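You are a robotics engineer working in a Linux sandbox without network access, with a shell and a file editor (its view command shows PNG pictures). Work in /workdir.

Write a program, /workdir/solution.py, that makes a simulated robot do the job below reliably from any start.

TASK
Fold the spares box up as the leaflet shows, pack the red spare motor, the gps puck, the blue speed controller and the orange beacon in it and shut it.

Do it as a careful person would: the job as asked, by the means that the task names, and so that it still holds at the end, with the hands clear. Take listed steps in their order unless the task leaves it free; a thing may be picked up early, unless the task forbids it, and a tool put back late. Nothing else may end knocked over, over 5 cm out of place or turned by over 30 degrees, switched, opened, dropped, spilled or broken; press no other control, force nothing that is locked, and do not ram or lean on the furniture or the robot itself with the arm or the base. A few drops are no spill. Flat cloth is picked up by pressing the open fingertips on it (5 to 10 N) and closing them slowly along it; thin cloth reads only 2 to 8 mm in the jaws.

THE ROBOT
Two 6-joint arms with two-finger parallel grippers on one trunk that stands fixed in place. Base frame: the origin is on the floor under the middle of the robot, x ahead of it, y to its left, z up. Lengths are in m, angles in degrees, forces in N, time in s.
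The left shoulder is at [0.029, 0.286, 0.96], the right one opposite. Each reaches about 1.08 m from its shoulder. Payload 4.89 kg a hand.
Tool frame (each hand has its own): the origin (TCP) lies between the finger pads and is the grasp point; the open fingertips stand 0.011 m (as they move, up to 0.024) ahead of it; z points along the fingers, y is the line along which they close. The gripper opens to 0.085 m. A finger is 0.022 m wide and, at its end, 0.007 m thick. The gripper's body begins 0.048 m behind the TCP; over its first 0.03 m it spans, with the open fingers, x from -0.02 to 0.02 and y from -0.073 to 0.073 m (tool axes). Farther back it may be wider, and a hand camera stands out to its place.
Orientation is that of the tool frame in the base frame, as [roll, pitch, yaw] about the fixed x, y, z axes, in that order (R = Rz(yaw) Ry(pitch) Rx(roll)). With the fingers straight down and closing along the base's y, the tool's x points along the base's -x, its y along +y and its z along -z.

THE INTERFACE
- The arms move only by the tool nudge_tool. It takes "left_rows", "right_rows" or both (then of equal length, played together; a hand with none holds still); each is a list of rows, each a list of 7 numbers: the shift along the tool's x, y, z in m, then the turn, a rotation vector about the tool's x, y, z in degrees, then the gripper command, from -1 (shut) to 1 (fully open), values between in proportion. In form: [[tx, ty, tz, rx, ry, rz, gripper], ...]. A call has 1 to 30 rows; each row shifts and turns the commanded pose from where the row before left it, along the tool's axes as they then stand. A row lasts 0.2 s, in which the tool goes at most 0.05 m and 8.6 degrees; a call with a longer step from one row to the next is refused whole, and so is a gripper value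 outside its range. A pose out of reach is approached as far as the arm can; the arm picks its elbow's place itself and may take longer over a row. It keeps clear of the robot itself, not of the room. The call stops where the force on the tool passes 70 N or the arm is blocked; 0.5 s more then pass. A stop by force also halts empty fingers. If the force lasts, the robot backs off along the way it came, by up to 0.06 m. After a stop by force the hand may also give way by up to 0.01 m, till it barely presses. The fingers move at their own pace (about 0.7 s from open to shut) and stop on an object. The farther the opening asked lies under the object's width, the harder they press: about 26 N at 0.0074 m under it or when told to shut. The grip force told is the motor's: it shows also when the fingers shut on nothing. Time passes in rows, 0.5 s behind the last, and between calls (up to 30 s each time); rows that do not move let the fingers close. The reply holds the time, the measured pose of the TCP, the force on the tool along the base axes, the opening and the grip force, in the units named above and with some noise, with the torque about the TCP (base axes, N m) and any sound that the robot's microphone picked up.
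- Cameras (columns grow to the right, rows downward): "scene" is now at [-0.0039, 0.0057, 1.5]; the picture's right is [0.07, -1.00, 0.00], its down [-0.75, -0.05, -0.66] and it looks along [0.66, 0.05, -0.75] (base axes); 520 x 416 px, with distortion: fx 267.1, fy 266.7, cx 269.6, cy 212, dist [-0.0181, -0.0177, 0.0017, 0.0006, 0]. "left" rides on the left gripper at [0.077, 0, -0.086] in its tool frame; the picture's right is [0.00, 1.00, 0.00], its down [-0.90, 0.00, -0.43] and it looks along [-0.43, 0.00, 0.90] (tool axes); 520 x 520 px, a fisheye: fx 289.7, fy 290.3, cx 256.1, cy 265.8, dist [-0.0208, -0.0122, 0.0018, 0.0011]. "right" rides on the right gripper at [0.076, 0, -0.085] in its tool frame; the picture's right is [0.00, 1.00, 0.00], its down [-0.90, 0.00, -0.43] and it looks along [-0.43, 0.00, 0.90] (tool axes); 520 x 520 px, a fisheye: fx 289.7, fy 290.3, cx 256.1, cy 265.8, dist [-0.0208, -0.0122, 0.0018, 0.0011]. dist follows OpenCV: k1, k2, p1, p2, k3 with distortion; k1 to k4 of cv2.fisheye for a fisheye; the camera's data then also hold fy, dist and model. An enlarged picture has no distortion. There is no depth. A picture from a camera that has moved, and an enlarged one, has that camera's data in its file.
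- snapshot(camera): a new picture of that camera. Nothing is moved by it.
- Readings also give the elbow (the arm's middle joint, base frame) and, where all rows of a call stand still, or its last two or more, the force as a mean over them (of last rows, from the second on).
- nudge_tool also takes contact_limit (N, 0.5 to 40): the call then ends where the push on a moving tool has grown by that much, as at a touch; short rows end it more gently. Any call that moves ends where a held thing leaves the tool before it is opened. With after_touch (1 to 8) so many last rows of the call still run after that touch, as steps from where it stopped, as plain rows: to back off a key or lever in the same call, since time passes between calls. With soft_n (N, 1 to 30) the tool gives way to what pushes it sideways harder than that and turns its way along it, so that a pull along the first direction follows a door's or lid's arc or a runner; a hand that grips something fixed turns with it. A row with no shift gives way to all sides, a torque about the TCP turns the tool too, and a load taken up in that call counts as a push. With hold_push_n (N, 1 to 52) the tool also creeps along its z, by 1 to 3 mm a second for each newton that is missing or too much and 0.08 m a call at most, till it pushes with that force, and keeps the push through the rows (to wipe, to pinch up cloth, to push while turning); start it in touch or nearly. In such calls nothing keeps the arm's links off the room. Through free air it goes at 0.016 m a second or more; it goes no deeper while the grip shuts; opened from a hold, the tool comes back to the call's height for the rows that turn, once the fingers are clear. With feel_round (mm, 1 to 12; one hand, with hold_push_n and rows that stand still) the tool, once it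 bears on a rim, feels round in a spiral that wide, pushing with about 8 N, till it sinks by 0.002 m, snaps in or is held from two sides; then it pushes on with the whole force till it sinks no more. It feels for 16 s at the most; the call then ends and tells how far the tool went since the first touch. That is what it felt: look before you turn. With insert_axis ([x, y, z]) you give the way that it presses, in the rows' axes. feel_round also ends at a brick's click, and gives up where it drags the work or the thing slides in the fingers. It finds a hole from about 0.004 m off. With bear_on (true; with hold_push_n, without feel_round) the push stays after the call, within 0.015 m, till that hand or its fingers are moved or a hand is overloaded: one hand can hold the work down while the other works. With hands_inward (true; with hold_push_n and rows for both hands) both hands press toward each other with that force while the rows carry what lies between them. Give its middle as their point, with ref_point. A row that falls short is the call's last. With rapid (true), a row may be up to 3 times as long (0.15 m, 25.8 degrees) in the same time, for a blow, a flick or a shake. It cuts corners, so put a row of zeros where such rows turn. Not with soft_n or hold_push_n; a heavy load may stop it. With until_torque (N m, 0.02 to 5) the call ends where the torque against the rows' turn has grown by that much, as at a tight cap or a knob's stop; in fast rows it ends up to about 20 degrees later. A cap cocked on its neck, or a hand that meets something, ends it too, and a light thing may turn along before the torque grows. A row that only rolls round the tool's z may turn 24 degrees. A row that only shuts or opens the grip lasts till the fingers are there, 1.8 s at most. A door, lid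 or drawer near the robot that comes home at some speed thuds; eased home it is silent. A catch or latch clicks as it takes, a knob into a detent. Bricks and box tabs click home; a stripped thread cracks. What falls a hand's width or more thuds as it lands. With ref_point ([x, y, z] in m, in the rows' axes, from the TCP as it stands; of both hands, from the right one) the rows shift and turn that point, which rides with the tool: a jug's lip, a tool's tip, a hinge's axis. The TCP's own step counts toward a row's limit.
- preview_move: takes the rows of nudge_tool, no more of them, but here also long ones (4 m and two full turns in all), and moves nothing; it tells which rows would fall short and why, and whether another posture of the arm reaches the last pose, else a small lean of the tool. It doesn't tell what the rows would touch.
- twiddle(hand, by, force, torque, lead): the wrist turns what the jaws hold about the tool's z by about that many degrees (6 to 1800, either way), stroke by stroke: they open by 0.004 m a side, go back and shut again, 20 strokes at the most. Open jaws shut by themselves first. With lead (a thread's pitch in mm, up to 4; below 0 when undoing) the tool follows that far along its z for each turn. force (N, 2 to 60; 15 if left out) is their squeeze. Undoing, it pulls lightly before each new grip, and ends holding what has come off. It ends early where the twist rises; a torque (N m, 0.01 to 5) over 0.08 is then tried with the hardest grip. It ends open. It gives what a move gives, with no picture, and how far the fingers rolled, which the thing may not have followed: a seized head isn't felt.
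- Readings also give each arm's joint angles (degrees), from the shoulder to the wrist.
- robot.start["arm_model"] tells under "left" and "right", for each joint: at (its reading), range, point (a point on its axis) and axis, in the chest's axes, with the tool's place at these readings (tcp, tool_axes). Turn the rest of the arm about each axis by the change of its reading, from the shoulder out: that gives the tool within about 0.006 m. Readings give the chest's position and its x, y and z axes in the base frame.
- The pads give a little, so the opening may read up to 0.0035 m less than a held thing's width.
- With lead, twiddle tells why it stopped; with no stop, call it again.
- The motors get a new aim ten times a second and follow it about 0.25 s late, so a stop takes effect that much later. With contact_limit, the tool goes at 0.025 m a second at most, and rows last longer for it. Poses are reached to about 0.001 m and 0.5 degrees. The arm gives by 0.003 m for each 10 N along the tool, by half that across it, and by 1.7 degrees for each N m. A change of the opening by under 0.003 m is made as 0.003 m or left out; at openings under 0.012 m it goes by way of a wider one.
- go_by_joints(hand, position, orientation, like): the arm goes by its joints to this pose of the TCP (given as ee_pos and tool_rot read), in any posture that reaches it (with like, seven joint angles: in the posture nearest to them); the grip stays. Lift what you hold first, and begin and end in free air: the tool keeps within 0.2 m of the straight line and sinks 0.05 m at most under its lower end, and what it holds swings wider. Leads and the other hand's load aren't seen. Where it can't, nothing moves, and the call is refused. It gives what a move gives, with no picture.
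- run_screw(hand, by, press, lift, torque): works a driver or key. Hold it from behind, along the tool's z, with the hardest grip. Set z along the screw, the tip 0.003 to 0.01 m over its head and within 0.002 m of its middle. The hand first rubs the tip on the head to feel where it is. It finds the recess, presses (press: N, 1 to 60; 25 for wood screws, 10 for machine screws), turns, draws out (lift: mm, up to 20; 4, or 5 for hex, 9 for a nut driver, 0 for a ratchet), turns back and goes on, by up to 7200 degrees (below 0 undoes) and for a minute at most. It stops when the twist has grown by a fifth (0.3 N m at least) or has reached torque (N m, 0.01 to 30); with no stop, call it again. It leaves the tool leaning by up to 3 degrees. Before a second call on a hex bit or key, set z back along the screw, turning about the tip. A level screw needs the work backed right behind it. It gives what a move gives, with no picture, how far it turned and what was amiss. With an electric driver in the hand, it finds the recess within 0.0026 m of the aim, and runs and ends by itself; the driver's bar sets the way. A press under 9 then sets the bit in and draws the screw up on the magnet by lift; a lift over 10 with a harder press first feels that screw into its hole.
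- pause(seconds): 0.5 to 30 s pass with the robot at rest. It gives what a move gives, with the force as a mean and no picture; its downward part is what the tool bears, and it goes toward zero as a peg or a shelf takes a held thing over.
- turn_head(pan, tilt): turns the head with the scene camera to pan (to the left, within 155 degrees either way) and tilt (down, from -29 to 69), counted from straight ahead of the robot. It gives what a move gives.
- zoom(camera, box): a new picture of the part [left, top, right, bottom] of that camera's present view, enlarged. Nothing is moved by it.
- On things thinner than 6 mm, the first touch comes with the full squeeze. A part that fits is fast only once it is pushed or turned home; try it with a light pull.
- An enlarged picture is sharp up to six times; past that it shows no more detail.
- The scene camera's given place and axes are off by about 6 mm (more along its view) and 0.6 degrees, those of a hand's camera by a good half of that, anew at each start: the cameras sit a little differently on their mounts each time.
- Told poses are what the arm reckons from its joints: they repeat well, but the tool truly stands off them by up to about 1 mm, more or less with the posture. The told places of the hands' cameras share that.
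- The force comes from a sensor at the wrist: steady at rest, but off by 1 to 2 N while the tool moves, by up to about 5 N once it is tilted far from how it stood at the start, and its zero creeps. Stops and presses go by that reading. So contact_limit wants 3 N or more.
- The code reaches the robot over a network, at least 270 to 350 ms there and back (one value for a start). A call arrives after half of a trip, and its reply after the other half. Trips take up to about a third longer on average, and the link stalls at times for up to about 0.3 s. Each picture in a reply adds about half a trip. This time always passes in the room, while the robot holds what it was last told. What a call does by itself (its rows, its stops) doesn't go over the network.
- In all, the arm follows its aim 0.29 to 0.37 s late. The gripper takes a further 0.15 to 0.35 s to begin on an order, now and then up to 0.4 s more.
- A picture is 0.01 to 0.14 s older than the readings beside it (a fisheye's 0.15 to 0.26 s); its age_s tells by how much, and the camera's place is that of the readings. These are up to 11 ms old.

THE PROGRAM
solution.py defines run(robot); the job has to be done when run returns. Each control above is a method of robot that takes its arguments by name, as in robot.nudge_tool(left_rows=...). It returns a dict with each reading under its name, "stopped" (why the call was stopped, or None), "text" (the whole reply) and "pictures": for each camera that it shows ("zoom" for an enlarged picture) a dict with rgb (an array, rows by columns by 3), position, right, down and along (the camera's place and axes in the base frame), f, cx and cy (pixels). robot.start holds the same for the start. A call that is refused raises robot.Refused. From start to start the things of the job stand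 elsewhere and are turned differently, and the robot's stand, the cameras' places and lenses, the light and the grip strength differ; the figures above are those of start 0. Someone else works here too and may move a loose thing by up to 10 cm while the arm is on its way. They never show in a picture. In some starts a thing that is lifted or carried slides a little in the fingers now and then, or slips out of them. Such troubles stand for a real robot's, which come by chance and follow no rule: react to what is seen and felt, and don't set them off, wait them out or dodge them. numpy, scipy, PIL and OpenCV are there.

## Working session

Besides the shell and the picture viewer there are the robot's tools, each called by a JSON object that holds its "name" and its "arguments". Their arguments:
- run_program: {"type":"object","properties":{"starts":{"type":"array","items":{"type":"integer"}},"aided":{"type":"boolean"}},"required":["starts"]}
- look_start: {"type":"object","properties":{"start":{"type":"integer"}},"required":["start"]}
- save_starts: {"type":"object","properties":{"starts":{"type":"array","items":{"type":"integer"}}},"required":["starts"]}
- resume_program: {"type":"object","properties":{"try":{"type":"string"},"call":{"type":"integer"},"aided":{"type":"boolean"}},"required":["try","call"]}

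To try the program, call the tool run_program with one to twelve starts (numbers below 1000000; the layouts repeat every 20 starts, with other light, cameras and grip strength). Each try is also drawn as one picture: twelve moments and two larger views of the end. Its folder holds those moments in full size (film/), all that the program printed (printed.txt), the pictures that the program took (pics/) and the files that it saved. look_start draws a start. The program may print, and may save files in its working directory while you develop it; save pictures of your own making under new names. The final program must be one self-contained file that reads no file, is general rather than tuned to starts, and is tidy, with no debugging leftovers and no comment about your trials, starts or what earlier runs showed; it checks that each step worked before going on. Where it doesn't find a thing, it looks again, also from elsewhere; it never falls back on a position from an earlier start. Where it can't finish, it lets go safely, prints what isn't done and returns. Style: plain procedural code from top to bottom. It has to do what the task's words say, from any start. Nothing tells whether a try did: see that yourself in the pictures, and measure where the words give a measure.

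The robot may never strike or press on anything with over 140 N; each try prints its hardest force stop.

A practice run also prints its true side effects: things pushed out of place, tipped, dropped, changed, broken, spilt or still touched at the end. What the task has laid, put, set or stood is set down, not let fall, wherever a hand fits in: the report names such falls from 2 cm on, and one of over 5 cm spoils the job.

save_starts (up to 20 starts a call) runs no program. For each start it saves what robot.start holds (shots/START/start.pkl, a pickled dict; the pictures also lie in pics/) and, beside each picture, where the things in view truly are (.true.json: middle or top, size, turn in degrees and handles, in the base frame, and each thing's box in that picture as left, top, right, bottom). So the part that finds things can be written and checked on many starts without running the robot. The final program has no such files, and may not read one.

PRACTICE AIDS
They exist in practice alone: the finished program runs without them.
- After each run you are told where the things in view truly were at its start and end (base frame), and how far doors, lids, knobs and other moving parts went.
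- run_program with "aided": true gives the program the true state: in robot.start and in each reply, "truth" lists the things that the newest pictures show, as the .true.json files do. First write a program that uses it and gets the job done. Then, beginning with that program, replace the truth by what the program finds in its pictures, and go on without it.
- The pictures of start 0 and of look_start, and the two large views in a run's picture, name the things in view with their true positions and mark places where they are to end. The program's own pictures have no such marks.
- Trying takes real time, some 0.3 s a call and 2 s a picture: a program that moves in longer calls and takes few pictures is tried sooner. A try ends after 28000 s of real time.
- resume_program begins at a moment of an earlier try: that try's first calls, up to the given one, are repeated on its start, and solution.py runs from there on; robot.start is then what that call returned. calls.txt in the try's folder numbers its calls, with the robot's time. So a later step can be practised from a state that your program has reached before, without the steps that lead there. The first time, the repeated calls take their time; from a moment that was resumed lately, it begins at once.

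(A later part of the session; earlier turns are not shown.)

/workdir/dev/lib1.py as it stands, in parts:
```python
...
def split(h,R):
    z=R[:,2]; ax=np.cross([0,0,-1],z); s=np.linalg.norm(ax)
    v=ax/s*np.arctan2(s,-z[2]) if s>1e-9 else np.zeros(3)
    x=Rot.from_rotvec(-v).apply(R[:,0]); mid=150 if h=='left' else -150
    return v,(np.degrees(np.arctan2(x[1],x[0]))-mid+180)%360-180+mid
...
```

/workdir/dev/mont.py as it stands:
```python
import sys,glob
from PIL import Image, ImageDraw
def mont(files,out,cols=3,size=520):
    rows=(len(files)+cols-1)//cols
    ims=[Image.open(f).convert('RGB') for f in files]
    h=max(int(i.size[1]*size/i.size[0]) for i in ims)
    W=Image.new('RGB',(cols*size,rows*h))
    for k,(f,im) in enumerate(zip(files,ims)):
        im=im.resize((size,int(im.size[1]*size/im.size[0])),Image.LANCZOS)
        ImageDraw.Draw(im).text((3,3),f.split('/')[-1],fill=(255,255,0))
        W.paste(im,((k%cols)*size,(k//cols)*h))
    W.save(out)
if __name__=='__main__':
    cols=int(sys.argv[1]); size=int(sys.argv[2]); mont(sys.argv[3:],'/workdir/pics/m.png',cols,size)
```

View /workdir/pics/m.png

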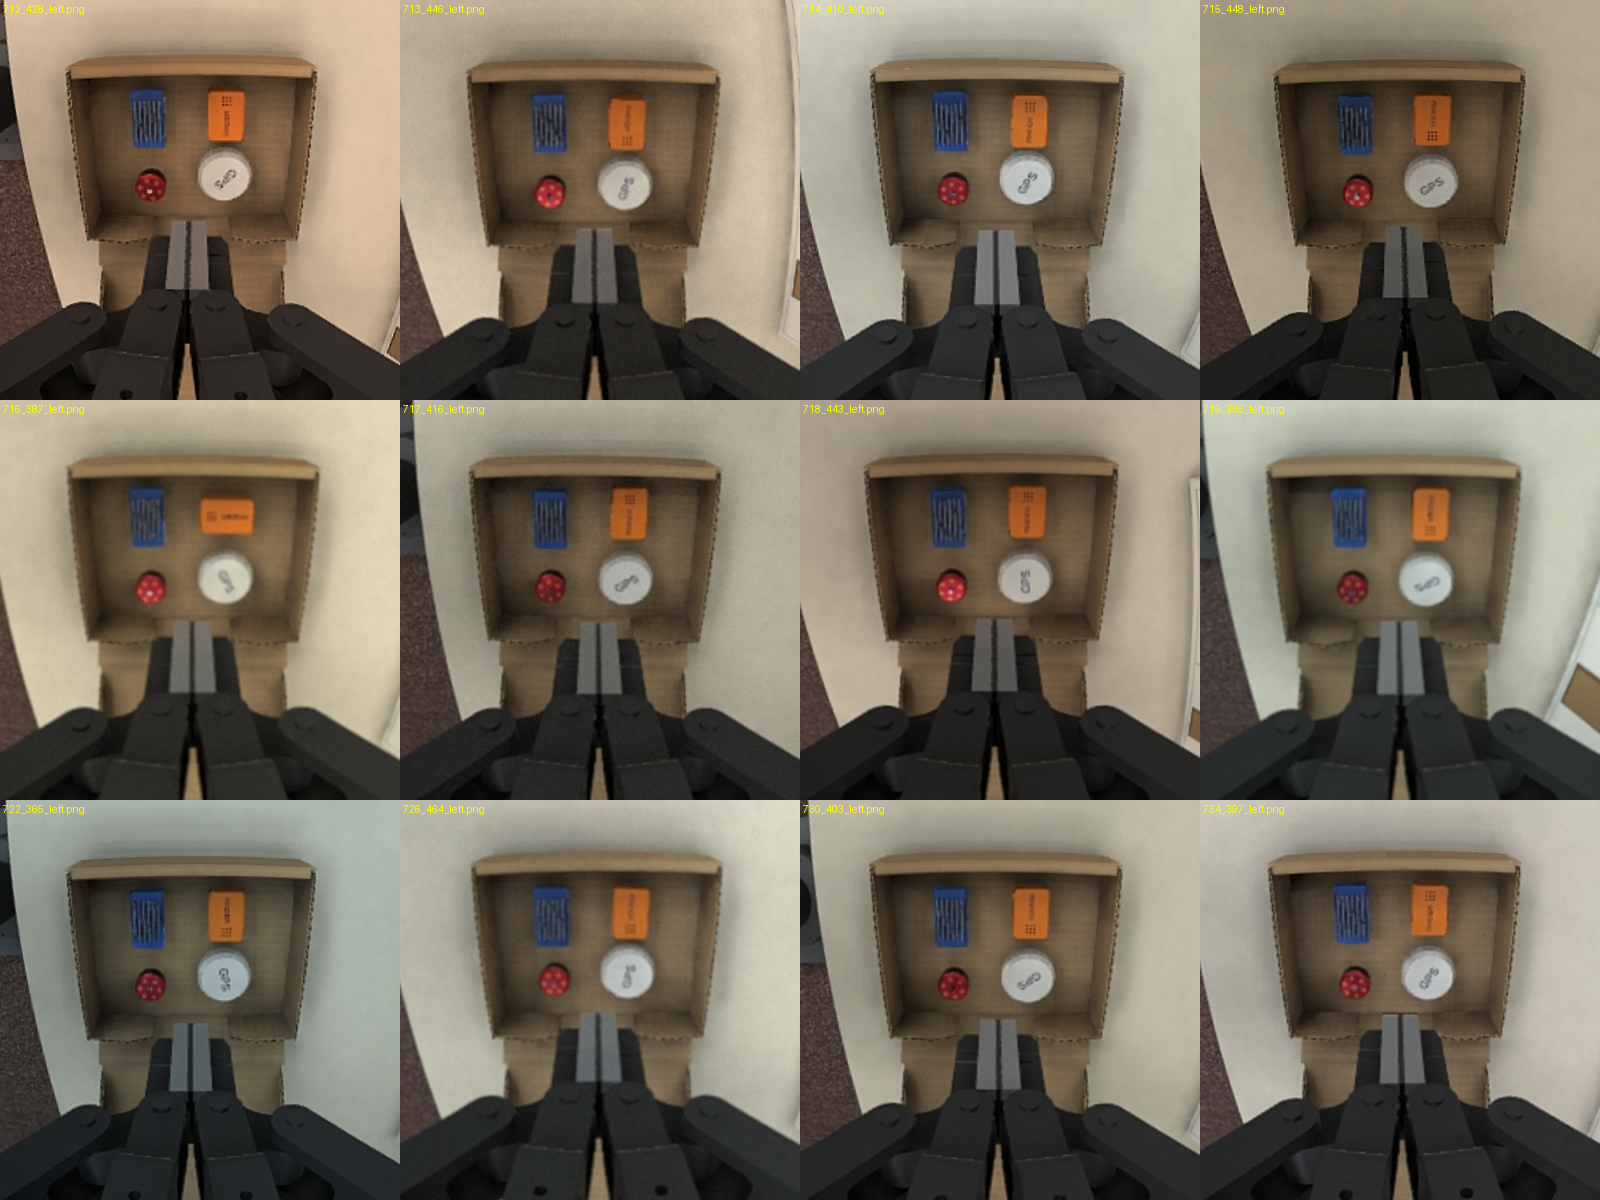

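View /workdir/runs/083_start717/film.png

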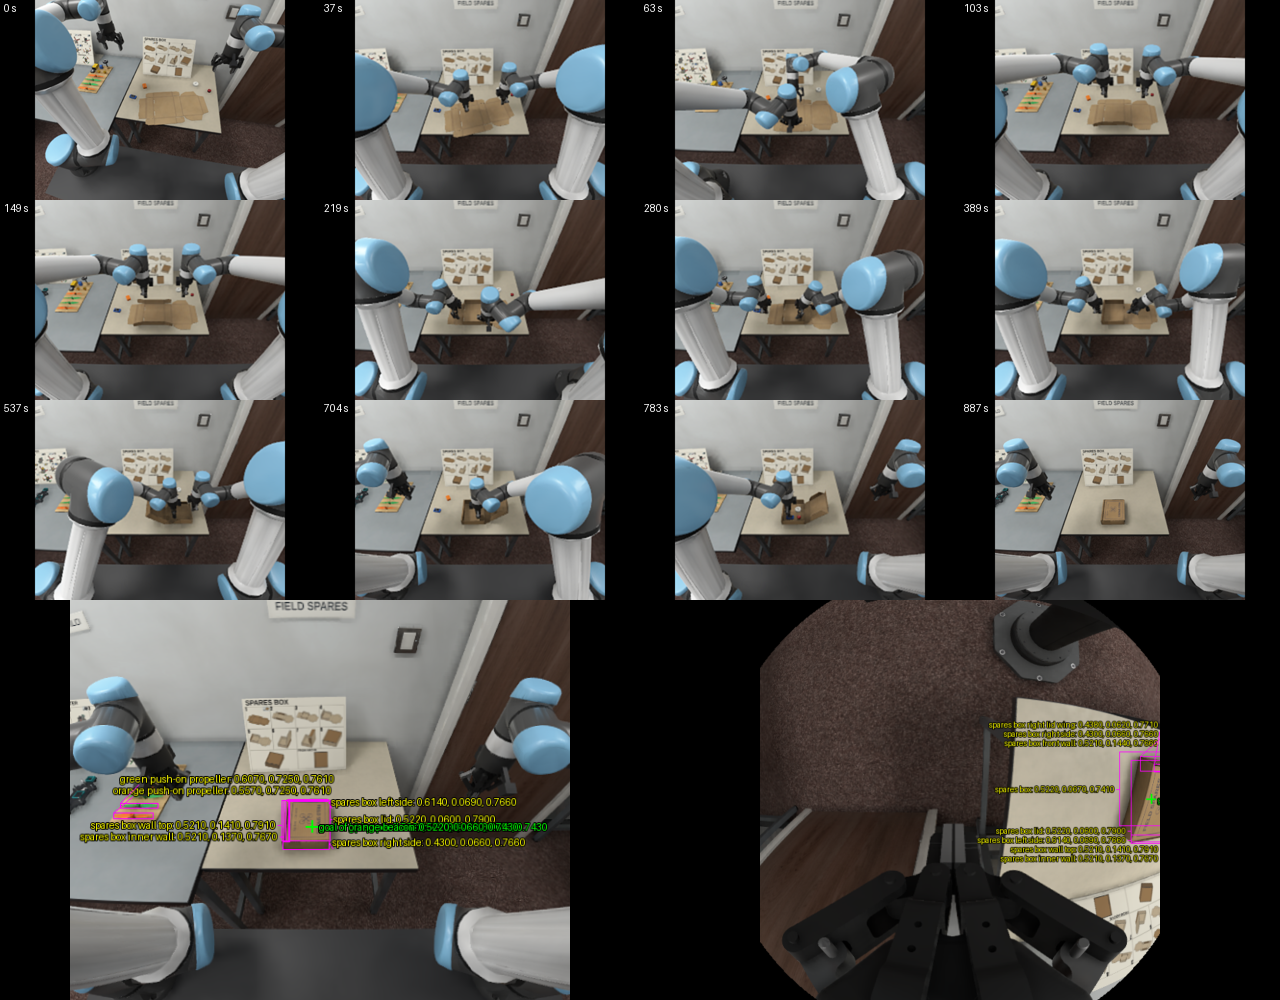

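```bash
cd /workdir && python3 - <<'E'
import glob,sys,os
sys.path.insert(0,'dev')
from mont import mont
from PIL import Image
out=[]
for r in sorted(glob.glob('runs/082_start*')+glob.glob('runs/083_start*')):
    f=sorted(glob.glob(r+'/film/*.png'))[-1]
    im=Image.open(f); w,h=im.size
    n='/workdir/pics/end_%s.png'%r.split('start')[-1]
    im.crop((int(w*.22),int(h*.17),int(w*.78),int(h*.17)+int(w*.56))).save(n); out.append(n)
mont(out,'/workdir/pics/m_end.png',6,290)
E
for d in runs/082_start* runs/083_start*; do if [ -s $d/printed.txt ]; then echo "== $d"; cat $d/printed.txt; fi; done; head -5 runs/082_start709/calls.txt; grep -il thud runs/08[23]_start*/calls.txt; grep -n "open(\|imwrite\|\.save(\|truth" solution.py; python3 -m py_compile solution.py && echo compiles
```

```text
== runs/082_start701
While packing: the grip missed the orange beacon.
== runs/082_start705
While packing: the grip missed the orange beacon.
== runs/082_start709
While packing: stopped in row 15 (left hand): the held thing left the tool.
While packing: the orange beacon had to be drawn clear.
== runs/082_start711
While packing: stopped in row 11 (right hand): the held thing left the tool.
== runs/083_start714
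While making room: the red spare motor is not where it was seen.
== runs/083_start715
While packing: the grip missed the blue speed controller.
== runs/083_start717
While packing: the red spare motor is not where it was seen.
While packing: the red spare motor had to be drawn clear.
While packing: the red spare motor had to be drawn clear.
1 2.3 s nudge_tool
2 3.7 s turn_head
3 4.1 s snapshot
4 4.6 s zoom
5 8.4 s nudge_tool
compiles
```

View /workdir/pics/m_end.png

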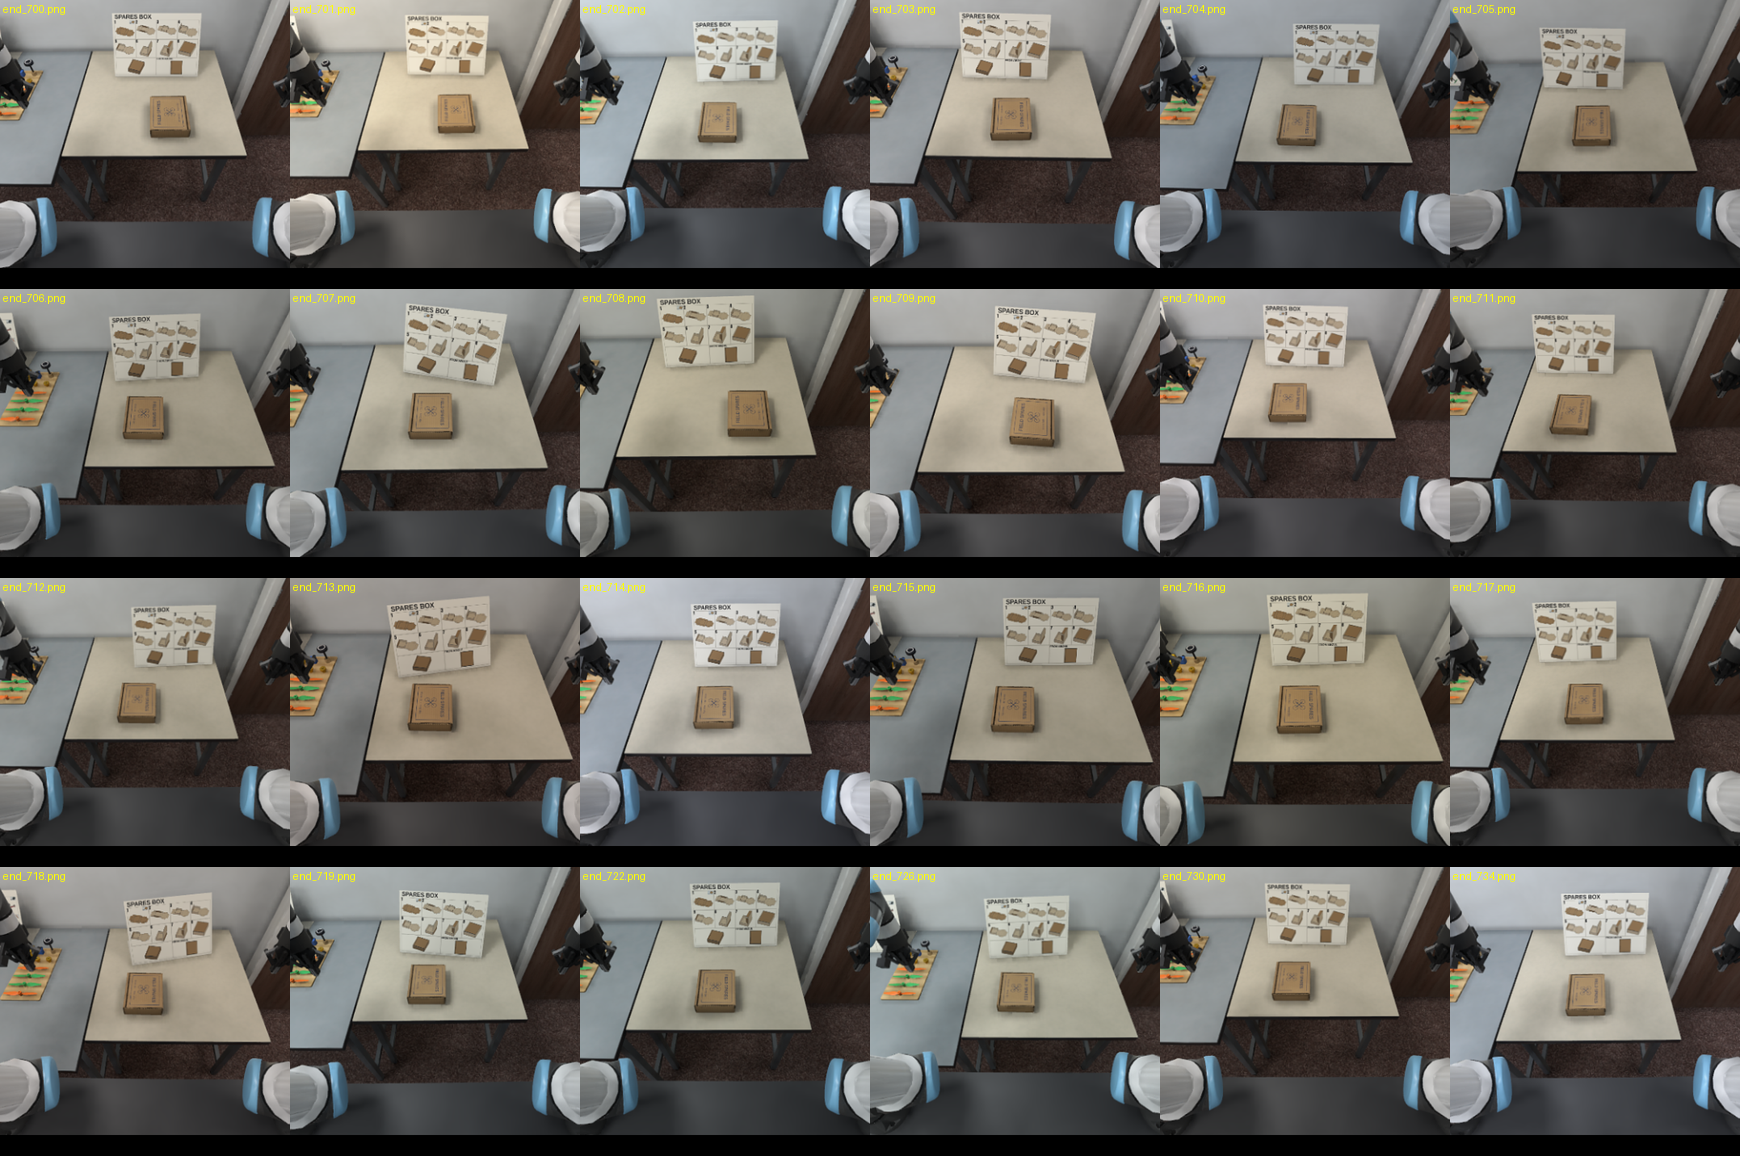

